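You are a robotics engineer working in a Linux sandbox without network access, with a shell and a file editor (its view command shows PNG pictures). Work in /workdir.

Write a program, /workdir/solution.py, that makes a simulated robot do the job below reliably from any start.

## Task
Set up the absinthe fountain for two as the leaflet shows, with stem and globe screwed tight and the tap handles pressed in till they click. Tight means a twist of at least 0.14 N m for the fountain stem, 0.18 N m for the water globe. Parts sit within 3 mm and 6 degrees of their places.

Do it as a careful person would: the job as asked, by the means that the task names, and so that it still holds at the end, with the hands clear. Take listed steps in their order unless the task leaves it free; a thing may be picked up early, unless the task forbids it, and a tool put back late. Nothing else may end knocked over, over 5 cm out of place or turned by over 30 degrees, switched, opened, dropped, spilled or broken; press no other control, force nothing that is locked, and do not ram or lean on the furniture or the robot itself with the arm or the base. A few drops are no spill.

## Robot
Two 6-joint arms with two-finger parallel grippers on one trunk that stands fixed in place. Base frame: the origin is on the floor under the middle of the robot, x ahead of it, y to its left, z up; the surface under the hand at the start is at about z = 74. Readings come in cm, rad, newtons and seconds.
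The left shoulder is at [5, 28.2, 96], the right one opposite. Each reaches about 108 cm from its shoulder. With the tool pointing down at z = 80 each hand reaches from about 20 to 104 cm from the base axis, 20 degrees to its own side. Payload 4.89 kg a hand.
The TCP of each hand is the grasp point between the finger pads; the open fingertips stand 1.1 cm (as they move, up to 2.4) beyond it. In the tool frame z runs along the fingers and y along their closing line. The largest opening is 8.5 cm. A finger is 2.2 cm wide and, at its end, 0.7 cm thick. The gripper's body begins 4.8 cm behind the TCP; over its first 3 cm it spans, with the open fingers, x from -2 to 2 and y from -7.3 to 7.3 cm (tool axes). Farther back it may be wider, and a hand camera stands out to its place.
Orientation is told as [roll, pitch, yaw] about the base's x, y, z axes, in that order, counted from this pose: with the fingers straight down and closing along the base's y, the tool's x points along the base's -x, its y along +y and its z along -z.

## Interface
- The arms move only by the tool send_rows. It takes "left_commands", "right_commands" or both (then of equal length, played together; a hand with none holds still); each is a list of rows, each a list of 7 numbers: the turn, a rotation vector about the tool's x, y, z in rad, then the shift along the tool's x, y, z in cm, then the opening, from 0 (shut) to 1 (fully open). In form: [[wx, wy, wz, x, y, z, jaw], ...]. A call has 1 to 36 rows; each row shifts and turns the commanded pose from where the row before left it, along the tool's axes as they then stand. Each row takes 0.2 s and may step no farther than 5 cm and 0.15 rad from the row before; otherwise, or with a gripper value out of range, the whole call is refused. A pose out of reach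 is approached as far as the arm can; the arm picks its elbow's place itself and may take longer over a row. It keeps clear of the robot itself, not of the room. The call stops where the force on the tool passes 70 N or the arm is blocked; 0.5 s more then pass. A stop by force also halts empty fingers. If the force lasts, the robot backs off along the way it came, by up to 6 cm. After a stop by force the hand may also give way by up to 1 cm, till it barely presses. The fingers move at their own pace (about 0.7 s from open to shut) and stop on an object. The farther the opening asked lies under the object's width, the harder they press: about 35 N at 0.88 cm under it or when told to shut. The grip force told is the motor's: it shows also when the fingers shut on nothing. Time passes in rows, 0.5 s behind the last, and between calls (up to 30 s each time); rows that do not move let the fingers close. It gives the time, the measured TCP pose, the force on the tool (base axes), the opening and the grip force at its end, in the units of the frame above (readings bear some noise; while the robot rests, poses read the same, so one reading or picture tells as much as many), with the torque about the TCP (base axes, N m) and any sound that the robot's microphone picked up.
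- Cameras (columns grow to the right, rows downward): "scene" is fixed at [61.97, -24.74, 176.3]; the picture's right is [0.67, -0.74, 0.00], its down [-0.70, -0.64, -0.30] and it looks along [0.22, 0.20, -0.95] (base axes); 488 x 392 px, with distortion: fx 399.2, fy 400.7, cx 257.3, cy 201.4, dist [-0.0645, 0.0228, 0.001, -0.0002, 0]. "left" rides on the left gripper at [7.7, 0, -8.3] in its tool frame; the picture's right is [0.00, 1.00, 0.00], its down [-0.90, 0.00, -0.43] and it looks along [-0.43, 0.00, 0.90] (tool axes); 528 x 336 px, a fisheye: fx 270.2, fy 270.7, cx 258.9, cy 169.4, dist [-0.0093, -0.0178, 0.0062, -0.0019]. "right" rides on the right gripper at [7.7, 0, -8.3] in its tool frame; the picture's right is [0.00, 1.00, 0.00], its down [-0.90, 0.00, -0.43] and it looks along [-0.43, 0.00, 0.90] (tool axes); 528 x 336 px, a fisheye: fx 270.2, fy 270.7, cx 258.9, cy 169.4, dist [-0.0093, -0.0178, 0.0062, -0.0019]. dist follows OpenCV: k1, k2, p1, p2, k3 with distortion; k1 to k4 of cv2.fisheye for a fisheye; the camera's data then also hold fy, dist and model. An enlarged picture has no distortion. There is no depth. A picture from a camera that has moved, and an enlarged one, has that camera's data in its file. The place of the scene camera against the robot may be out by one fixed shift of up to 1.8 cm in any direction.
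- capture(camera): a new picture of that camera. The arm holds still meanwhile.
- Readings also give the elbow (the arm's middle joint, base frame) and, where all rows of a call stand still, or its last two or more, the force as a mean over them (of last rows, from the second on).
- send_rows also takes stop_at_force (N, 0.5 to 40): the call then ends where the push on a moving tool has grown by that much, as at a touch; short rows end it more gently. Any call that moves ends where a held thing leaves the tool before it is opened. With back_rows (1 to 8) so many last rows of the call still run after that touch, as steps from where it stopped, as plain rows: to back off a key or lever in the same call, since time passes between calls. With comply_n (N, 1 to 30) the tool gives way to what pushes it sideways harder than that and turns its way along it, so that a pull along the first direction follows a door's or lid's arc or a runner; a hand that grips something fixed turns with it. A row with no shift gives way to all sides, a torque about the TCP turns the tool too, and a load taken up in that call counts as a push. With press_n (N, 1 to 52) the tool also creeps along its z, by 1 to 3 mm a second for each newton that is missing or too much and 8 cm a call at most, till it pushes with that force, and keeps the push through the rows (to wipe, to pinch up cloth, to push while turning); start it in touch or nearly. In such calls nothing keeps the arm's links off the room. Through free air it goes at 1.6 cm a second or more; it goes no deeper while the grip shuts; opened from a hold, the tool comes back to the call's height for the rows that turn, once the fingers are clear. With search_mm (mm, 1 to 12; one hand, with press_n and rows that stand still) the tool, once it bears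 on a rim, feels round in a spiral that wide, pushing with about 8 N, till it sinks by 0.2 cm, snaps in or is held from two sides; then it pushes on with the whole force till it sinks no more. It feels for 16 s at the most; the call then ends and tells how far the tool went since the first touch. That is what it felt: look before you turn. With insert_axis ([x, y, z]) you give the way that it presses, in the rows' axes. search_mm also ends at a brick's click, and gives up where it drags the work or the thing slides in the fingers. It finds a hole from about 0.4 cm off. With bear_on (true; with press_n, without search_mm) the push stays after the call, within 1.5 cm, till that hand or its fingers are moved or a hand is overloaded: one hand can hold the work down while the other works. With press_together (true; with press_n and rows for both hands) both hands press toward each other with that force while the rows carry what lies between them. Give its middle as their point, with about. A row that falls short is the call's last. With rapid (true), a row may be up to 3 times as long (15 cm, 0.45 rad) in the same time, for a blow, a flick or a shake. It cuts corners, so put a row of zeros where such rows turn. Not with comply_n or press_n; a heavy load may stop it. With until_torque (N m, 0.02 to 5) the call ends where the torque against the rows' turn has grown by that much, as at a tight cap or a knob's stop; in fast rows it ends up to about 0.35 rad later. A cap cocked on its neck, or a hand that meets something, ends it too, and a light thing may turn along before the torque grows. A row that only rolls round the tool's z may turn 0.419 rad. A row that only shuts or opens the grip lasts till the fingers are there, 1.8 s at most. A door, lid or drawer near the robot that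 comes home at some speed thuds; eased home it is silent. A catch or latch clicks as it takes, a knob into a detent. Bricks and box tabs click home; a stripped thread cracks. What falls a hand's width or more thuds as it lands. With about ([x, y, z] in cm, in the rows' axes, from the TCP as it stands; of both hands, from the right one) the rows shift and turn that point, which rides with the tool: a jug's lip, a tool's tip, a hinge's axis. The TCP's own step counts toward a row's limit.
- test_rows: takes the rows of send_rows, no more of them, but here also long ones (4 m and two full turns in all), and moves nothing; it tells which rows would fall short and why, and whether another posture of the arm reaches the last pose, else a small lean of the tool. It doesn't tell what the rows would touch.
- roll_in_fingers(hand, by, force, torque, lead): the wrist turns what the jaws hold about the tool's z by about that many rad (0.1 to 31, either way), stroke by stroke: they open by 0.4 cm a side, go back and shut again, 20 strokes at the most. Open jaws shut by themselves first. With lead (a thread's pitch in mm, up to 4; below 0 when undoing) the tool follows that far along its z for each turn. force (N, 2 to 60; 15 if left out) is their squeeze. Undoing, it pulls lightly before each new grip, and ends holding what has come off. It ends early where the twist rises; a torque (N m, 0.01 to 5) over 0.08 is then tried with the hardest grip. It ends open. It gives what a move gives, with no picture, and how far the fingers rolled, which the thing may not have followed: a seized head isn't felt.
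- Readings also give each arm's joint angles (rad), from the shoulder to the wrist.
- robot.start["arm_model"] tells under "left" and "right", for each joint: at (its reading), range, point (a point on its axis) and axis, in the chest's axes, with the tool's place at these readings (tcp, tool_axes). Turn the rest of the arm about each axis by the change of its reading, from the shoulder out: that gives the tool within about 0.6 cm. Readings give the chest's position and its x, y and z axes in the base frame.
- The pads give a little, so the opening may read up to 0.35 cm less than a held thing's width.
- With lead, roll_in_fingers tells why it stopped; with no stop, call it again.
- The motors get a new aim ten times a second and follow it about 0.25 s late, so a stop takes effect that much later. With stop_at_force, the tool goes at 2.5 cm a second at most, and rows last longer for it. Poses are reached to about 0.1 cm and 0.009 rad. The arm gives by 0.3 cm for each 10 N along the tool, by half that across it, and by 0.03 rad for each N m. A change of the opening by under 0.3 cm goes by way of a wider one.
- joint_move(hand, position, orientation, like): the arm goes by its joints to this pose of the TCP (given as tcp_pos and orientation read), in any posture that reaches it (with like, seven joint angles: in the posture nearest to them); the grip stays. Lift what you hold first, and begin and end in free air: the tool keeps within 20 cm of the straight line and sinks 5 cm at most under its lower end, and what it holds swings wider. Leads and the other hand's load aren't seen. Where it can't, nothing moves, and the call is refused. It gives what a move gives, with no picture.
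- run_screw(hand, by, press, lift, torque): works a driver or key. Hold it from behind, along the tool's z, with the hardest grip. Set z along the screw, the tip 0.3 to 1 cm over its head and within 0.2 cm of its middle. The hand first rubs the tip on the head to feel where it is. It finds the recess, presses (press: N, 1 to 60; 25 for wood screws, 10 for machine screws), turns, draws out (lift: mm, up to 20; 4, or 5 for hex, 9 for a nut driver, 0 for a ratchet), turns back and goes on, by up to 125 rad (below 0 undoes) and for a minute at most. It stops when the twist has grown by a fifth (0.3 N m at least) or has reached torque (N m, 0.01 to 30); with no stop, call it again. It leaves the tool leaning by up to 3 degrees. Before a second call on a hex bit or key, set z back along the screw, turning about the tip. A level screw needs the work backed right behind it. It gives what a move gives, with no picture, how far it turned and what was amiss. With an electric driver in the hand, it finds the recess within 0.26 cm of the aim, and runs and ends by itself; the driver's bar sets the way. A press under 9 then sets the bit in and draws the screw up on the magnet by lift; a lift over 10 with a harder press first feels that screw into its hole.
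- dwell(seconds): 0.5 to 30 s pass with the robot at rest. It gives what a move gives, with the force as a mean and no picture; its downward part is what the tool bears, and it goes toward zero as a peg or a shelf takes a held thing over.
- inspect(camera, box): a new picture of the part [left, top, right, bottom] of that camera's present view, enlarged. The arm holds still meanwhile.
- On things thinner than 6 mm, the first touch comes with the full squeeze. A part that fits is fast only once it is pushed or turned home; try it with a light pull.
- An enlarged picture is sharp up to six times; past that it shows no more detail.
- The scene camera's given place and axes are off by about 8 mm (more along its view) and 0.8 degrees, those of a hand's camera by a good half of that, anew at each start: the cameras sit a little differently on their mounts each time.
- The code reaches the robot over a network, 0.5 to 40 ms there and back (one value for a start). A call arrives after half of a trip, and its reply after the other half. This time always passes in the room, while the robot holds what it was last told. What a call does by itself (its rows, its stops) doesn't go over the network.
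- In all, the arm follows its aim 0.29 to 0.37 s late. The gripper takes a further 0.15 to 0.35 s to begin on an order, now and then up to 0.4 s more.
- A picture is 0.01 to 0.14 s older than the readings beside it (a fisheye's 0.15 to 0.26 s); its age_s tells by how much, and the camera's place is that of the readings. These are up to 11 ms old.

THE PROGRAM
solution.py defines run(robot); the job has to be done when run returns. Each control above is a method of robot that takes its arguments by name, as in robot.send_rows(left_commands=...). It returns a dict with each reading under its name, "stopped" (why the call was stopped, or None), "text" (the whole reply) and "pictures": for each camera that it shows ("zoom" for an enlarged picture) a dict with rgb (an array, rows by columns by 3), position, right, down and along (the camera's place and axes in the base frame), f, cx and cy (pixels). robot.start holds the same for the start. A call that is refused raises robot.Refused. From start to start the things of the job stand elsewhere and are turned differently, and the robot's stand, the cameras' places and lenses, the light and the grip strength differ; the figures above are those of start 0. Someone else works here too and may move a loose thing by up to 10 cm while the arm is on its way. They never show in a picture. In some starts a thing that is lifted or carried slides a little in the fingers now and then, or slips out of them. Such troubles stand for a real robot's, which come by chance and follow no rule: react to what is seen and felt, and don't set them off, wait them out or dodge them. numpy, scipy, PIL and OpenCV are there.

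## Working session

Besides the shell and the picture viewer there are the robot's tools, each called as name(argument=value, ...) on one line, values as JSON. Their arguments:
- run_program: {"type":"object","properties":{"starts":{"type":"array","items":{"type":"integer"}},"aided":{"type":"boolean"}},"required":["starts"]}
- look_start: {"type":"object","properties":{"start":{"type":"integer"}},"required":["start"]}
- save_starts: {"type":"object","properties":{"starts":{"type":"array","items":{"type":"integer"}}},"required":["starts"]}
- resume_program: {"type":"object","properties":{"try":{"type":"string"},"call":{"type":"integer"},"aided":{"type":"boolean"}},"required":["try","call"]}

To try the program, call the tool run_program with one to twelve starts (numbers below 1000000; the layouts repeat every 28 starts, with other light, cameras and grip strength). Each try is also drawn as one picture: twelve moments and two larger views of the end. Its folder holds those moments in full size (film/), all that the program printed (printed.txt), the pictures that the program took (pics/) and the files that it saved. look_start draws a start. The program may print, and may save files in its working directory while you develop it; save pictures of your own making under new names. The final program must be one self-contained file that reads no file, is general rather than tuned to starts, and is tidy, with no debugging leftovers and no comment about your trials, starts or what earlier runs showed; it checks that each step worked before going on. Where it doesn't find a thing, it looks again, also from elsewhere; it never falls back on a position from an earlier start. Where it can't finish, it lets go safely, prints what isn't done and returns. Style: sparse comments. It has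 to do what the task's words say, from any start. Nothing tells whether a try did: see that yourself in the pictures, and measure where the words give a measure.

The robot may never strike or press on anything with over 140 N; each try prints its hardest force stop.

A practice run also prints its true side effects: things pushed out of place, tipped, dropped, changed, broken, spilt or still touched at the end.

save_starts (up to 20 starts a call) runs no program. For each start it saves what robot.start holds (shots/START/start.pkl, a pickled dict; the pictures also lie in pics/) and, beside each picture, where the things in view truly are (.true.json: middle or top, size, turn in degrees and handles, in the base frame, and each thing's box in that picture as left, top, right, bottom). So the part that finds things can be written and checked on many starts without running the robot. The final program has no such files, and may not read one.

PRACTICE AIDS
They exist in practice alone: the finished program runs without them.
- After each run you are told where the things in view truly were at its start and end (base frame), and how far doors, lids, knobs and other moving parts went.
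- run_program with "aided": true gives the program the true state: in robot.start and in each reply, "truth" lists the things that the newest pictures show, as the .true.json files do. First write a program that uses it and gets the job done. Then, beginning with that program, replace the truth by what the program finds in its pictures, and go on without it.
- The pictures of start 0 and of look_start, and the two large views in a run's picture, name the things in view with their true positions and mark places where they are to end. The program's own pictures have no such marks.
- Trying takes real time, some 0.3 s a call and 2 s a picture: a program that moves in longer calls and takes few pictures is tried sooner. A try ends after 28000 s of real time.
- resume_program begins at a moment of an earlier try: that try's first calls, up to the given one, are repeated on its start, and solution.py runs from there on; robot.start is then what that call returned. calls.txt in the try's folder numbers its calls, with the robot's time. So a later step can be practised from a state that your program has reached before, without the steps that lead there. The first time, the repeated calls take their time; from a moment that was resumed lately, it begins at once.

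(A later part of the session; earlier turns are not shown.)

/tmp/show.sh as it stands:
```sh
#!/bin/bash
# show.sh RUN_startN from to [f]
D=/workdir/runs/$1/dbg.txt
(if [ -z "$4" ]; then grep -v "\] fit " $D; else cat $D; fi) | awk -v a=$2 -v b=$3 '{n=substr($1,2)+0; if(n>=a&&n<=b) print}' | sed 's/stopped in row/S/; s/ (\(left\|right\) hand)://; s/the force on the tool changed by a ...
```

```bash
cd /workdir && /tmp/show.sh 017_start6 205 213 f; grep -n "PLAN\|CHECK\|TROUBLE\|twists\|FOUND\|DOUBT" runs/017_start6/dbg.txt | sed -n '22,200p' | cut -d: -f2- | cut -c1-170
```

```text
[205 514s] . l 20 [41.2 23.37 124.21] F [-0.0 0.1 -0.2] T [-0.01 0.04 0.02] w 8.52 0.0 
[205 514s] fit stem [78 79] share 0.62 moved [0.02 0.0 -0.0] 3.3deg err [-0.09 -0.07 0.06] yaw 0 tilt 0.1/0
[205 514s] fit stem [78 79] share 0.62 moved [0.02 -0.01 -0.0] 3.2deg err [-0.09 -0.08 0.06] yaw 0 tilt 0.4/0
[205 514s] fit stem [78 79] share 0.24 moved [-0.04 0.05 -0.0] 0.9deg err [-0.13 -0.05 1.24] yaw 0 tilt 0.0/0
[205 514s] fit stem [78 79] share 0.14 moved [-0.25 -0.23 -0.0] 2.0deg err [0.26 -0.33 1.24] yaw 0 tilt 0.1/0
[205 514s] fit stem [78 79] share 0.21 moved [0.17 0.2 -0.0] 1.3deg err [-0.52 0.11 1.24] yaw 0 tilt 0.0/0
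[205 514s] fit stem [78 79] share 0.17 moved [0.08 -0.47 -0.0] 7.1deg err [-0.01 0.03 1.24] yaw 0 tilt 0.0/0
[205 514s] fit stem [78 79] share 0.18 moved [0.07 0.61 0.0] 2.5deg err [-0.02 -0.09 1.24] yaw 0 tilt 0.0/0
[205 514s] fit stem [78 79] share 0.20 moved [-0.42 0.06 -0.0] 5.7deg err [0.09 0.56 1.24] yaw 0 tilt 0.1/0
[205 514s] fit stem [78 79] share 0.12 moved [0.18 -0.04 -0.0] 0.1deg err [-0.5 -0.74 1.24] yaw 0 tilt 0.0/0
[205 514s] fit stem [78 79] share 0.13 moved [0.03 0.21 -0.0] 1.5deg err [0.54 -0.49 1.24] yaw 0 tilt 0.0/0
[205 514s] fit stem [78 79] share 0.28 moved [-0.08 -0.21 -0.0] 19.8deg err [-0.77 0.29 1.24] yaw 0 tilt 0.1/0
[205 514s] fit stem [78 79] share 0.62 moved [-0.0 0.02 -1.16] 0.6deg err [-0.09 -0.07 0.08] yaw 0 tilt 0.3/0
[205 514s] < FOUND stem [79.8 0.0 83.2] err [-0.09 -0.07 0.06] yaw 0 tilt 0.1/0
[205 514s] PLAN sugar right pitch 30 hold 0 False at [97.8 -17.8 74.9] wall 739 cpu 131
[206 536s] . r 24 [93.96 -18.11 83.15] F [0.2 -0.1 -0.6] T [-0.04 -0.04 0.02] w 2.99 0.2 
[207 536s] fit sugar [80] share 0.55 moved [-0.08 -0.06 -0.0] 0.7deg err [-0.08 -0.06 0.13] yaw -0 tilt 0.4/0
[208 540s] . r 16 f4 [96.83 -17.7 77.34] F [0.4 0.4 0.2] T [0.01 0.02 -0.01] w 2.99 0.0 
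[209 542s] . r 3 [97.08 -17.83 77.17] F [-0.0 -0.2 -0.2] T [0.03 -0.01 -0.07] w 2.99 0.1 
[210 543s] . r 1 [97.08 -17.83 77.17] F [-0.2 0.0 0.1] T [0.01 -0.02 0.01] w 1.21 0.0 
[210 543s] > let_go
[211 544s] . r 1 [97.08 -17.83 77.17] F [-0.2 0.1 0.2] T [0.01 -0.02 0.04] w 3.01 0.0 
[212 548s] . r 17 f2.5 [93.52 -17.77 83.24] F [-0.0 0.2 0.0] T [0.02 -0.03 0.03] w 3.03 0.1 
[212 548s] TROUBLE stem the sugar was not between the fingers as planned
[212 548s] > doubt
[212 548s] < DOUBT sugar [97.7 -17.9 74.9] err [-0.08 -0.06 0.13] yaw -0 tilt 0.4/0
[213 554s] . r 24 [40.95 -23.6 123.79] F [-0.4 0.1 -0.1] T [-0.02 -0.03 0.01] w 3.01 0.2 
[352 927s] < twists [0.0, 0.24, 0.18, 0.24, 0.22, 0.25, 0.29]
[369 947s] < twists [0.0, 0.24, 0.18, 0.24, 0.22, 0.25, 0.29, 0.23, 0.26, 0.23, 0.15, 0.11, 0.13, 0.07, 0.11, 0.14, 0.21, 0.26, 0.22, 0.3]
[381 970s] < CHECK stem seen True done True miss [0.0, 0.0, 0.0] [-0.0, 0.0, 0.0]
[387 980s] PLAN bar right pitch 38  hold 0 True at [69.7, 9.5, 75.1] wall 1224 cpu 157
[413 1034s] < CHECK bar seen True done True miss [0.0, 0.0, 0.0] [0.0, 0.0, -0.4]
[420 1045s] PLAN handle left pitch 38  hold 1 True at [63.9, 17.4, 75.9] wall 1302 cpu 162
[443 1093s] < CHECK handle seen True done True miss [0.0, 0.0, 0.0] [-0.0, -0.0, -0.1]
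[454 1115s] < CHECK bar seen True done False miss [0.02, -0.11, 0.15] [-0.1, -0.3, -1.4]
[456 1125s] PLAN bar right pitch 38  hold 0 False at [95.1, 4.3, 94.2] wall 1394 cpu 168
[467 1148s] < CHECK bar seen True done True miss [-0.0, 0.0, 0.0] [-0.0, 0.0, -0.2]
[474 1160s] PLAN handle left pitch 38  hold 1 True at [65.5, 43.7, 75.9] wall 1437 cpu 169
[501 1214s] < CHECK handle seen True done True miss [-0.0, 0.0, 0.0] [-0.0, 0.0, -2.9]
[508 1225s] PLAN globe left pitch 54  hold 0 True at [93.1, 42.0, 80.8] wall 1527 cpu 177
[605 1522s] < twists [0.0, 0.2, 0.23, 0.26]
[616 1542s] < CHECK bar seen True done True miss [0.0, 0.0, 0.0] [0.0, 0.0, 0.9]
[626 1562s] < CHECK globe seen True done True miss [0.0, 0.0, 0.0] [0.0, 0.0, 0.0]
[632 1571s] PLAN basket left pitch 46  hold 0 True at [87.0, -18.9, 76.0] wall 2146 cpu 188
[655 1624s] < CHECK basket seen True done True miss [0.0, 0.0, 0.0] [0.0, 0.0, 0.0]
[662 1635s] PLAN lid left pitch 46  hold 0 True at [78.5, 10.8, 76.0] wall 2226 cpu 195
[685 1680s] < CHECK lid seen True done True miss [0.0, 0.0, 0.0] [0.0, 0.0, 0.0]
[692 1691s] PLAN glass left pitch 46  hold 0 True at [73.1, -10.2, 79.3] wall 2301 cpu 201
[714 1734s] < CHECK glass seen True done True miss [0.0, 0.01, 0.0] [-0.2, 0.1, -0.0]
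[720 1746s] PLAN glass right pitch 46  hold 0 True at [93.8, -34.1, 79.3] wall 2379 cpu 205
[746 1792s] < CHECK glass seen True done True miss [0.07, 0.06, 0.04] [-0.2, -0.4, -0.0]
[752 1803s] PLAN spoon left pitch 38  hold 1 True at [75.9, -26.4, 75.2] wall 2459 cpu 211
[779 1859s] < CHECK spoon seen True done True miss [-0.03, 0.08, -0.0] [-0.1, -0.2, 0.2]
[786 1871s] PLAN spoon left pitch 38  hold 1 True at [69.1, -25.5, 75.2] wall 2544 cpu 220
[811 1920s] < CHECK spoon seen True done True miss [-0.0, 0.03, -0.03] [-0.1, -0.3, 0.6]
[818 1932s] PLAN sugar left pitch 35  hold rough1.6 False at [77.0, 21.1, 74.8] wall 2633 cpu 235
[839 1997s] < DOUBT sugar [71.0, 3.2, 74.9] err [0.39, 0.16, -2.3] yaw 1 tilt 0.5/0
[858 2044s] < FOUND sugar [70.8, 3.1, 74.8] err [-0.05, -0.05, 0.02] yaw 1 tilt 0.0/0
[858 2044s] PLAN sugar left pitch 35  hold rough1.6 False at [70.8, 3.1, 74.8] wall 2757 cpu 246
[871 2088s] < DOUBT sugar [70.9, 3.2, 74.8] err [-0.02, -0.04, 0.03] yaw -0 tilt 0.0/0
[890 2131s] < FOUND sugar [70.8, 3.1, 74.8] err [-0.1, -0.08, 0.01] yaw 1 tilt 0.0/0
[890 2131s] PLAN sugar left pitch 35  hold rough1.6 False at [70.8, 3.1, 74.8] wall 2852 cpu 258
[901 2174s] < DOUBT sugar [71.0, 3.1, 74.8] err [0.1, -0.13, -0.01] yaw 0 tilt 0.0/0
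[920 2217s] < FOUND sugar [70.9, 3.0, 74.8] err [-0.08, -0.09, 0.02] yaw 2 tilt 0.0/0
[920 2217s] PLAN sugar left pitch 35  hold rough1.6 False at [70.9, 3.0, 74.8] wall 2950 cpu 269
[932 2261s] < DOUBT sugar [71.0, 3.0, 74.8] err [-0.04, -0.1, 0.01] yaw -0 tilt 0.0/0
[951 2304s] < FOUND sugar [70.9, 3.0, 74.8] err [-0.08, 0.02, 0.02] yaw 2 tilt 0.0/0
[951 2304s] PLAN sugar left pitch 35  hold rough1.6 False at [70.9, 3.0, 74.8] wall 3053 cpu 280
[958 2330s] TROUBLE sugar the sugar slipped out of the fingers
[958 2330s] < DOUBT sugar [71.0, 3.2, 76.3] err [0.0, 0.21, 1.47] yaw 1 tilt 0.0/0
[979 2381s] < FOUND sugar [70.7, 2.8, 74.8] err [-0.08, -0.01, 0.02] yaw 1 tilt 0.0/0
[979 2381s] PLAN sugar left pitch 35 flip hold rough2.0 False at [70.7, 2.8, 74.8] wall 3145 cpu 291
[990 2423s] < DOUBT sugar [70.6, 2.9, 74.8] err [-0.16, 0.14, 0.02] yaw -0 tilt 0.1/0
[1009 2466s] < FOUND sugar [70.5, 2.9, 74.8] err [-0.1, -0.01, 0.02] yaw 1 tilt 0.0/0
[1009 2466s] PLAN sugar left pitch 35 flip hold rough2.0 False at [70.5, 2.9, 74.8] wall 3238 cpu 303
[1028 2528s] < DOUBT sugar [71.0, 3.0, 74.9] err [0.32, 0.09, -2.35] yaw 15 tilt 0.1/0
[1047 2578s] < FOUND sugar [70.9, 2.9, 74.8] err [-0.07, -0.01, 0.02] yaw 0 tilt 0.0/0
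[1047 2578s] PLAN sugar left pitch 35 flip hold rough1.9 False at [70.9, 2.9, 74.8] wall 3369 cpu 318
[1069 2644s] < DOUBT sugar [71.0, 3.1, 74.9] err [0.0, -0.41, -2.47] yaw 14 tilt 0.2/0
```

```bash
cd /workdir && cat tools/fake.py; cat /tmp/ed.py; ls shots | tr '\n' ' '
```

```text
"""Offline check of the job's logic: kinematic robot, oracle vision. usage: fake.py [-v] [-d] starts..."""
exec(open('/workdir/tools/pl1.py').read().split("if __name__")[0])
import traceback,os
WORLDS=pickle.load(open('/workdir/tools/worlds.pk','rb'))
def truth_world(n):
    w=World(); w.table=WORLDS[n][0]; w.things=[Thing(k,T) for k,T in WORLDS[n][1]]
    for h,a in w.arms.items(): a.T=a.aim=home(h)
    return w
VERB='-v' in sys.argv; DIST='-d' in sys.argv
class Fake:
    class Refused(Exception): pass
    def __init__(s,n):
        s.w=truth_world(n); s.start=pickle.load(open(f'/workdir/shots/{n}/start.pkl','rb')); s.rng=np.random.default_rng(n); s.t=0; s.calls=0; s.pics=0
        s.places=leaflet_places(s.w.one('base')); s.hold={h:None for h in HANDS}; s.cmd={h:home(h) for h in HANDS}; s.F={h:0 for h in HANDS}; s.tq={h:0 for h in HANDS}
        for t in s.w.things: t.turn=0; t.clicked=False; t.rest=t.T.copy()
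        s.start={**s.start,**s.reply(None,'')}; s.hits=set(); s.slips=set()
    def reply(s,stopped,text):
        r=dict(stopped=stopped,text=text,time=s.t)
        for h,a in s.w.arms.items():
            r[h+'_tcp_pos']=a.T[:3,3].tolist(); r[h+'_orientation']=Rotation.from_matrix(a.T[:3,:3]@TOOL_DOWN.T).as_euler('xyz').tolist()
            r[h+'_ft_force']=[0,0,s.F[h]]; r[h+'_ft_torque']=[0,0,s.tq[h]]; r[h+'_gripper_width']=a.width
        return r
    def seat(s,t):
        for p in s.places:
            if p.kind==t.kind and norm((t.middle()-apply(p.drawn(),t.shape.middle))[:2])<0.35:
                z=p.drawn()[2,3]
                if t.kind in TWIST: z+=max(0,0.5-LEAD*t.turn)
                if t.kind=='handle' and not t.clicked: z+=0.3
                return z-t.T[2,3],p
        if norm((t.middle()-apply(t.rest,t.shape.middle))[:2])<0.4: return t.rest[2,3]-t.T[2,3],None
        return TABLE_Z-t.skin()[:,2].min(),None
    def grab(s,h,jaw):
        a=s.w.arms[h]
        if s.hold[h] is not None:
            if jaw>a.width: t=s.hold[h]; t.T=shifted(t.T,s.seat(t)[0]*UP); s.hold[h]=a.load=None; a.width=jaw; s.F[h]=s.tq[h]=0; s.cmd[h]=a.T
            return
        if jaw<a.width-0.01:
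            tip=fingertip(max(jaw,0.1)); G=np.mgrid[-1.1:1.1:9j,-a.width/2:a.width/2:0.04,tip-3.75:tip:31j].reshape(3,-1).T
            for t in s.w.things:
                if norm(t.middle()-a.T[:3,3])<t.shape.radius+4:
                    y=G[t.distance(apply(a.T,G),0.1)<0.02,1]
                    if len(y) and np.ptp(y)>jaw:
                        s.hold[h]=a.load=t; a.width=np.ptp(y); a.grip=shifted(inv(a.T)@t.T,vec(0,-(y.min()+y.max())/2,0)); return
        a.width=jaw
    def send_rows(s,left_commands=None,right_commands=None,stop_at_force=None,until_torque=None):
        s.calls+=1; stopped=None; text=''; C={h:c for h,c in (('left',left_commands),('right',right_commands)) if c}
        n=len(next(iter(C.values()))); assert 1<=n<=36 and all(len(c)==n for c in C.values()); assert stop_at_force is None or .5<=stop_at_force<=40
        for k in range(n):
            s.t+=0.2
            for h,c in C.items():
                r=vec(*c[k]); a=s.w.arms[h]; assert np.isfinite(r).all() and 0<=r[6]<=1
                if norm(r[:3])>0.15 or norm(r[3:6])>5: print('  REFUSED',norm(r[:3]),norm(r[3:6])); raise s.Refused('row too long')
                before=s.cmd[h]; T=s.cmd[h]=before@pose(r[3:6],rot(r[:3])); t=s.hold[h]; q=joints_for(h,T)
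                if joint_room(q)[0]<0: print('  OUT OF REACH',h,T[:3,3],q); s.cmd[h]=before; stopped='blocked'; break
                a.T=T
                if t is not None:
                    t.T=T@a.grip; deep,p=s.seat(t); s.F[h]=0
                    if p and t.kind in TWIST and deep>-0.3:
                        t.turn+=yaw_of(before@inv(T)); s.tq[h]=max(0,t.turn-0.5/LEAD)*0.65; deep=s.seat(t)[0]
                        if until_torque and s.tq[h]>until_torque+0.05: stopped='torque'
                    if deep>0:
                        a.T=shifted(T,deep*UP); t.T=a.T@a.grip; s.F[h]=deep/0.025
                        if stop_at_force and s.F[h]>stop_at_force: stopped='force'; s.F[h]=0
                        if t.kind=='handle' and p and s.F[h]>3 and not t.clicked: t.clicked=True; text='heard: snap'
                    if DIST and t not in s.slips and not p and -deep>2 and s.rng.random()<0.02:
                        s.slips.add(t); s.hold[h]=a.load=None; a.width=r[6]*8.5; stopped='left the tool'
                        rests=RESTS[t.kind][2]+RESTS[t.kind][1][-1:]; tx,ty,z=rests[s.rng.integers(len(rests))]; z=74
                        s.drop(t,pose(R=rot_z(s.rng.uniform(0,6.3)))@resting(t.shape,(rad(tx),rad(ty),0),z),'slip')
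                s.grab(h,r[6]*8.5)
                if norm(r[:6])>0:
                    B=gripper_balls(a.width); P=np.vstack([apply(a.T,B[:,:3]),arm_at(h,q)[1][0]]); rr=np.r_[B[:,3],ARM_RADII]
                    for u in s.w.things:
                        if u is not s.hold[h] and (h,u) not in s.hits and (d:=(u.distance(P,rr)-rr).min())<-0.05: s.hits.add((h,u)); print('  HIT',h,u.kind,round(d,2),'call',s.calls,TAG[0])
                    if (P[:,2]-rr).min()<73.97: print('  HIT table',TAG[0])
            if stopped: break
        if stopped:
            for h in C: s.cmd[h]=s.w.arms[h].T
        s.t+=0.5+(0.7 if n==1 else 0)
        return s.reply(stopped,text)
    def drop(s,t,T0,why):
        for r in np.r_[np.full(30,10),np.full(100,30)]:
            c=t.middle()*[1,1,0]+s.rng.uniform(3,r)*heading(s.rng.uniform(0,6.3)); T=shifted(T0,c); P=apply(T,t.shape.skin)
            if s.w.from_rim(P).min()>2 and s.w.distance(P,np.full(len(P),3.),[u for u in s.w.things if u is not t],False).min()>2: t.T=t.rest=T; print('  *',why,t.kind,c[:2].round(),f'tilt {math.degrees(tilt_of(T)):.0f}'); return
    def capture(s,camera): s.pics+=1; return dict(pictures={camera:s.start['pictures'][camera].copy()})
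    def inspect(s,camera,box): s.pics+=1; return dict(pictures={'zoom':s.start['pictures'][camera].copy()})
TAG=['']
def fit(world,views,thing,freedom,widest,frame=None):
    c=[u for u in R.w.things if u.kind==thing.kind]; u=min(c,key=lambda u:norm(u.middle()-thing.middle()))
    if norm(u.middle()-thing.middle())>0.7 or abs(tilt_of(u.T)-tilt_of(thing.T))>0.3: return 0.1
    thing.T=aligned(u.T,thing.T,u.shape); return 0.55
def find(world,views,kind,step,rests,count,centre=None,reach=0.,yaws=None):
    return [(0.5,Thing(kind,u.T)) for u in R.w.all(kind) if norm((u.middle()-centre)[:2])<reach and all(norm(u.middle()-t.middle())>1 for t in world.all(kind))]
def leaning(world,views,guess): return 0.0,guess
def is_gone(thing,views): return min(norm(u.middle()-thing.middle()) for u in R.w.all(thing.kind))>3
_arc=free_arc
def free_arc(*a):
    r=_arc(*a); LINE.append(f'a{math.degrees(r):.0f}'); return r
def survey(rig):
    rig.world.table=R.w.table
    for k in RESTS:
        while k not in FURNITURE and len(R.w.all(k))<(2 if k in PAIRS else 1):
            t=Thing(k,pose((70,0,74))); t.turn=0; t.clicked=False; R.w.things.append(t); R.drop(t,resting(t.shape),'added')
    rig.world.things=[Thing(t.kind,t.T) for t in R.w.things]
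_take=take
def take(rig,p):
    G=inv(p.grip); k=p.thing.kind
    LINE.append(f"{k[:3]}:{p.hand[0].upper()}{math.degrees(math.acos(-G[2,2])):.0f}{'f' if G[2,0]>1e-3 else ''}"+('rough' if p.hold.rough else f'h{n}' if (n:=(HOLDS[k]+FALLEN_HOLDS.get(k,[])).index(p.hold)) else '')+('' if p.final else '>'))
    u=min(R.w.all(k),key=lambda u:norm(u.middle()-p.thing.middle()))
    if DIST and R.rng.random()<0.15 and not p.thing.placed: R.drop(u,shifted(resting(u.shape,rotvec(u.T[:3,:3])),0*UP),'moved')
    return _take(rig,p)
def traced(name):
    f=globals()[name]
    def g(*a,**k):
        TAG[0]=name; t0=time.process_time(); r=f(*a,**k); CPU[name]+=time.process_time()-t0
        if VERB: print('   ',name,f'{R.t:.0f}s cpu {time.process_time()-t0:.1f}',r if name=='vantage' else '')
        if name=='vantage' and not r: LINE.append('(blind)')
        return r
    globals()[name]=g
for _n in ('take','put','set_down','screw','press','vantage','let_go','search','trapped_parts','plan_move','go_home'): traced(_n)
for n in [int(a) for a in sys.argv[1:] if a[0]!='-']:
    R=Fake(n); LINE=[]; CPU=collections.Counter(); t0=time.process_time(); print(f'== {n}',flush=True)
    try: run(R)
    except Exception: traceback.print_exc()
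    off=[p.kind for p in R.places if min(norm(t.middle()-apply(p.drawn(),t.shape.middle)) for t in R.w.all(p.kind))>0.3]
    print(' ',' '.join(LINE)); print(f'  sim {R.t:.0f}s calls {R.calls} pics {R.pics} cpu {time.process_time()-t0:.0f}s',{k:round(v) for k,v in CPU.items() if v>5},'OFF' if off else 'OK',off or '',flush=True)
def sub(f,a,b,n=1):
    f='/workdir/src/'+f if '/' not in f else f
    s=open(f).read(); assert s.count(a)>=1,(f,a); assert n==0 or s.count(a)==n,(f,a,s.count(a)); open(f,'w').write(s.replace(a,b))
def cut(f,a,b,new):
    f='/workdir/src/'+f if '/' not in f else f
    s=open(f).read(); i=s.index(a); j=s.index(b,i) if b else len(s); open(f,'w').write(s[:i]+new+s[j:])
0 1 10 11 12 13 14 15 16 17 18 19 2 3 4 5 6 7 8 9 
```

```bash
cd /workdir; wc -l src/*.py; ls; cat /tmp/ed.py; cat src/d_shapes.py
```

```text
   127 src/a_geom.py
   106 src/b_kin.py
   156 src/c_cam.py
   217 src/d_shapes.py
   212 src/e_world.py
   131 src/f_robot.py
   317 src/g_vision.py
   251 src/h_survey.py
   296 src/i_plan.py
   282 src/j_hands.py
   330 src/k_job.py
  2425 total
__pycache__
pics
runs
shots
solution.py
src
start0
tools
view
def sub(f,a,b,n=1):
    f='/workdir/src/'+f if '/' not in f else f
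    s=open(f).read(); assert s.count(a)>=1,(f,a); assert n==0 or s.count(a)==n,(f,a,s.count(a)); open(f,'w').write(s.replace(a,b))
def cut(f,a,b,new):
    f='/workdir/src/'+f if '/' not in f else f
    s=open(f).read(); i=s.index(a); j=s.index(b,i) if b else len(s); open(f,'w').write(s[:i]+new+s[j:])


# ---------------------------------------------------------------- shapes

def polygon_distance(P, corners):
    ex, ey = (np.vstack([corners[1:], corners[:1]]) - corners).T[..., None].astype(np.float32)
    dx, dy = (P[:, k].astype(np.float32) - corners[:, k, None].astype(np.float32) for k in (0, 1))
    t = ((dx * ex + dy * ey) / (ex * ex + ey * ey)).clip(0, 1)
    d = np.sqrt(((dx - t * ex) ** 2 + (dy - t * ey) ** 2).min(0))
    crossed = ((dy < 0) != (dy < ey)) & ((dx * ey < dy * ex) == (ey > 0))
    return np.where(np.logical_xor.reduce(crossed), -d, d)


def along(path, step):
    """Evenly spread points on a polyline, with its directions there."""
    path = np.asarray(path, float)
    e = np.diff(path, axis=0)
    s = np.r_[0, np.cumsum(np.linalg.norm(e, axis=1))]
    n = max(1, round(s[-1] / step))
    at = (np.arange(n) + 0.5) * s[-1] / n
    k = np.searchsorted(s, at) - 1
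    return path[k] + unit(e[k]) * (at - s[k])[:, None], unit(e[k])


def ring(r, z, step, x=0.0):
    a = np.linspace(0, 2 * math.pi, max(8, round(2 * math.pi * r / step)), endpoint=False)
    return np.c_[x + r * np.cos(a), r * np.sin(a), z + 0 * a], np.c_[-np.sin(a), np.cos(a), 0 * a]


def loop(corners, z):
    return [(x, y, z) for x, y in [*corners, corners[0]]]


def rectangle(x0, x1, y0, y1):
    return [(x0, y0), (x1, y0), (x1, y1), (x0, y1)]


def mirrored(half):
    return [(x, -y) for x, y in half] + half[::-1]


class Lathe:
    """A profile of (radius, height) turned about z. rings: its sharp edges and markings."""

    def __init__(self, profile, rings=(), at=None):
        self.profile, self.rings = np.array(profile, float), rings
        self.at = np.eye(4) if at is None else at
        self.section = np.vstack([self.profile, self.profile[::-1] * [-1, 1]])
        r, (z0, z1) = self.profile[:, 0].max(), self.profile[[0, -1], 1]
        self.box = vec((-r, -r, z0), (r, r, z1))

    def distance(self, P):
        return polygon_distance(np.c_[np.hypot(P[:, 0], P[:, 1]), P[:, 2]], self.section)

    def skin(self, step):
        rz = np.vstack([along(self.profile, step)[0], self.profile[[0, self.profile[:, 0].argmax(), -1]]])
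        return np.vstack([ring(r, z, step)[0] for r, z in rz])

    def edges(self, eye, step):
        out = [ring(r, z, step) for r, z in self.rings]
        rz, d = along(self.profile, step)
        with np.errstate(divide="ignore", invalid="ignore"):
            c = (d[:, 1] * rz[:, 0] - d[:, 0] * (rz[:, 1] - eye[2])) / (d[:, 1] * math.hypot(eye[0], eye[1]))
        keep = np.abs(c) < 0.97
        for sign in (1, -1):
            a = math.atan2(eye[1], eye[0]) + sign * np.arccos(c[keep])
            out.append(tuple(np.c_[v[keep, 0] * np.cos(a), v[keep, 0] * np.sin(a), v[keep, 1]] for v in (rz, d)))
        return out


class Prism:
    """An outline drawn up along z."""

    def __init__(self, corners, z0, z1, at=None, edged=True):
        self.corners, self.z0, self.z1, self.edged = np.array(corners, float), z0, z1, edged
        self.at = np.eye(4) if at is None else at
        self.box = vec((*self.corners.min(0), z0), (*self.corners.max(0), z1))

    def distance(self, P):
        flat, high = polygon_distance(P, self.corners), np.maximum(self.z0 - P[:, 2], P[:, 2] - self.z1)
        return np.hypot(np.maximum(flat, 0), np.maximum(high, 0)) + np.minimum(np.maximum(flat, high), 0)

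    def skin(self, step):
        levels = (self.z0, self.z1) if self.z1 - self.z0 > 0.3 else (self.z0,)
        return np.vstack([part for z in levels for part in (along(loop(self.corners, z), step)[0],
                                                           loop(self.corners, z))])

    def edges(self, eye, step):
        if not self.edged:
            return []
        if self.z1 - self.z0 < 0.15:
            return [along(loop(self.corners, (self.z0 + self.z1) / 2), step)]
        out = [along(loop(self.corners, z), step) for z in (self.z0, self.z1)]
        if len(self.corners) == 4:
            out += [along([(x, y, self.z0), (x, y, self.z1)], step) for x, y in self.corners]
        return out


class Shape:
    """Solids and drawn lines. turns: how many turns about z look alike (0: all); core: where it plainly shows."""

    def __init__(self, solids, lines=(), turns=1, step=0.5, core=None):
        self.solids, self.lines, self.turns, self.step, self.core = solids, lines, turns, step, core
        self.skins = [apply(s.at, s.skin(2.5 * step)) for s in solids]
        self.skin = np.vstack(self.skins)
        self.box = vec(self.skin.min(0), self.skin.max(0))
        self.middle = self.box.mean(0)
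        self.radius = np.linalg.norm(self.skin - self.middle, axis=1).max()
        self.sketches = {}

    def distance(self, P, limit):
        """Signed distance from the surface; beyond limit only a lower bound."""
        best = np.full(len(P), np.inf)
        for s in self.solids:
            Q = s.at[:3, :3].T @ P.T - s.at[:3, :3].T @ s.at[:3, 3:]
            d = np.maximum(s.box[0, :, None] - Q, Q - s.box[1, :, None]).max(0)
            near = d < limit
            if near.any():
                d[near] = s.distance(Q[:, near].T)
            best = np.minimum(best, d)
        return best

    def edges(self, eye, step=None):
        """Points and directions of the edges and outlines that show from eye, in the shape's frame."""
        step = step or self.step
        parts = [along(line, step) for line in self.lines]
        for s in self.solids:
            parts += [(apply(s.at, p), d @ s.at[:3, :3].T) for p, d in s.edges(apply(inv(s.at), eye), step)]
        P, D = np.vstack([p for p, _ in parts]), np.vstack([d for _, d in parts])
        ways = np.geomspace(0.12, min(2 * self.radius, 16), 14)
        probes = P[:, None] + unit(eye - P)[:, None] * ways[:, None]
        seen = (self.distance(probes.reshape(-1, 3), 0.01).reshape(len(P), -1) > -0.025).all(1)
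        return P[seen], D[seen]


def rod(r, x0, x1, z):
    return Lathe([(r, x0), (r, x1)], at=pose((0, 0, z), rot([0, math.pi / 2, 0])))


def block(length, width, height, **more):
    return Shape([Prism(rectangle(-length / 2, length / 2, -width / 2, width / 2), 0, height)], **more)


def quarter(x, y, r, start):
    return [(x + r * math.cos(a), y + r * math.sin(a)) for a in np.linspace(start, start - math.pi / 2, 5)]


TABLE_Z = 74.0
COASTER_X, COASTER_Z, HUB_Z, HUB_STUD = 9.7, 1.82, 4.0, 1.2
STEM_Z, STEM_STUD = 15.1, 3.2
BAR_Z, SOCKET_X, PIN = 2.2, 6.4, 1.6
GLOBE_Z, BASKET_DEPTH, BASKET_Z, LID_PLUG = 13.5, 3.05, 3.9, 0.6
GLASS_Z, SPOON_Z, SPOON_OFFSET, SUGAR = 10.6, 0.2, 2.65, 1.6

SHAPES = {
    "table": Shape([
        Prism([(35, -53), (35, 53), (-35, 53), *quarter(-24, -42, 11, -math.pi / 2)[::-1]], -0.05, 0.05),
    ], step=3),
    "base": Shape([
        Prism(mirrored(quarter(-11.8, 2.8, 2.7, math.pi) + quarter(9.5, 0.5, 5, math.pi / 2)), 0, 1.8),
        Lathe([(3.4, 1.8), (3.4, 2.18), (1.58, 3), (1.2, HUB_Z)], [(3.4, 2.18), (1.58, 3), (1.2, HUB_Z)]),
        Lathe([(0.37, HUB_Z), (0.37, HUB_Z + HUB_STUD)]),
        *[Lathe([(2.9, 1.8), (2.9, COASTER_Z)], [(2.9, COASTER_Z)], pose((x, 0, 0))) for x in (-COASTER_X, COASTER_X)],
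    ], step=0.7),
    "stem": Shape([
        Lathe([(1.2, 0), (1.2, 1.4), (0.8, 2.2), (1.28, 5.1), (0.8, 9.3), (0.8, 10.2), (1.17, 10.8), (1.17, STEM_Z)],
              [(1.2, 0), (1.17, STEM_Z)]),
        Lathe([(0.37, STEM_Z), (0.37, STEM_Z + STEM_STUD)], [(0.3, STEM_Z + STEM_STUD)]),
    ], turns=0, step=0.4),
    "bar": Shape([
        Lathe([(1.8, 0), (1.8, BAR_Z)], [(1.8, 0), (1.8, BAR_Z), (0.46, BAR_Z)]),
        *[Lathe([(1, 0), (1, BAR_Z)], [(1, 0), (1, BAR_Z), (0.66, BAR_Z)], pose((x, 0, 0)))
          for x in (-SOCKET_X, SOCKET_X)],
        rod(0.49, -5.6, 5.6, 1.32), rod(0.36, 7.4, 9.5, 1.33), rod(0.36, -9.5, -7.4, 1.33),
        *[Lathe([(0.36, 0), (0.36, 1.2)], at=pose((x, 0, 0))) for x in (-COASTER_X, COASTER_X)],
    ], turns=2, step=0.4),
    "handle": Shape([
        Lathe([(0.46, 0), (0.55, 0.15), (0.55, PIN)], [(0.46, 0)]),
        Lathe([(0.85, PIN), (0.85, 1.9), (0.4, 2.1)], [(0.85, PIN), (0.85, 1.9)]),
        Prism(rectangle(-1.27, 1.27, -0.3, 0.3), 2.1, 3.77),
    ], turns=2, step=0.22),
    "globe": Shape([
        Lathe([(1.7, 0), (1.7, 1.75)], [(1.7, 0)]),
        Lathe([(1.7, 1.8), (3.57, 2.68), (4.1, 3.25), (4.65, 4.2), (5.07, 5.6), (5.1, 6.8), (4.85, 8.8), (4.1, 10),
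               (2.8, 11.3), (2.8, 11.7)], [(5.08, 5.62), (5.12, 6.18)]),
        Lathe([(2.93, 11.7), (2.93, 13.42), (2.8, GLOBE_Z)], [(2.93, 11.7), (2.93, 13.42), (2.6, GLOBE_Z)]),
    ], turns=0, step=0.6, core=[(0, 0, 0.7), (2.8, 0, 12.5), (-2.8, 0, 12.5), (0, 2.8, 12.5), (0, -2.8, 12.5)]),
    "basket": Shape([
        Lathe([(2.45, 0), (2.45, BASKET_DEPTH)], [(2.45, 0)]),
        Lathe([(2.9, BASKET_DEPTH), (2.9, BASKET_Z)], [(2.9, BASKET_DEPTH), (2.9, BASKET_Z), (2.15, BASKET_Z)]),
    ], turns=0),
    "lid": Shape([
        Lathe([(2.1, 0), (2.1, LID_PLUG)]),
        Lathe([(2.9, LID_PLUG), (2.9, 0.9), (1, 1.9), (0.5, 2), (0.5, 2.4), (0.9, 2.7), (0.9, 3.6), (0.5, 4)],
              [(2.9, LID_PLUG), (2.9, 0.9), (0.9, 2.7), (0.9, 3.6), (0.5, 4)]),
    ], turns=0, step=0.4),
    "glass": Shape([
        Lathe([(2.55, 0), (2.55, 0.3), (0.76, 0.95), (0.69, 1.85), (0.9, 2.5), (1.75, 3.55), (1.88, 4), (2.25, 7.2),
               (2.9, GLASS_Z)], [(2.55, 0), (2.9, GLASS_Z - 0.05)]),
    ], turns=0, core=[(0, 0, 2.5), (0, 0, 4), (2.4, 0, 9), (-2.4, 0, 9), (0, 2.4, 9), (0, -2.4, 9)]),
    "spoon": Shape([
        Prism(mirrored([(-6.95, 1), (-6.75, 1.45), (-6.25, 1.7), (-0.5, 1.7), (1, 0.58), (1.01, 0.39), (6.6, 0.63),
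                        (6.96, 0.3)]), 0, SPOON_Z),
    ], [loop(rectangle(x, x + 1.2, y - 0.15, y + 0.15), SPOON_Z)
        for x, ys in ((-4.62, (-0.8, 0, 0.8)), (-2.82, (-0.8, 0, 0.8)), (-1.12, (-0.4, 0.4))) for y in ys], step=0.45),
    "sugar": block(SUGAR, SUGAR, SUGAR, turns=4, step=0.25),
    "board": Shape([Prism(rectangle(-10.5, 10.5, -5, 5), 0, 1.2)]
                   + [Lathe([(0.33, 1.2), (0.33, 2.2)], at=pose((x, 0, 0))) for x in (-6.5, 5)], step=1),
    "drying block": block(10.4, 4.8, 2, turns=2, step=0.7),
    "spoon rest": Shape([Prism(rectangle(x - 0.5, x + 0.5, -5.5, 5.5), 0, 1.2) for x in (-3.75, 3.75)]
                        + [Prism(rectangle(-3.25, 3.25, -1.3, 1.3), 0, 0.5)], turns=2, step=0.7),
    "leaflet": Shape([
        Prism([(0, 0), (19.3, 0), (16, 26.5), (15.3, 26.5)], -21.4, 21.4, pose(R=vec((0, 0, 1), (1, 0, 0), (0, 1, 0))),
              edged=False),
    ], [[(-21, 0, 0), (21, 0, 0), (21, 15.3, 26.5), (-21, 15.3, 26.5), (-21, 0, 0)]], step=1.5,
        core=[(x, 0.577 * z, z) for z in (1, 9) for x in (-20, 20, 0, -10, 10)]),
}
```

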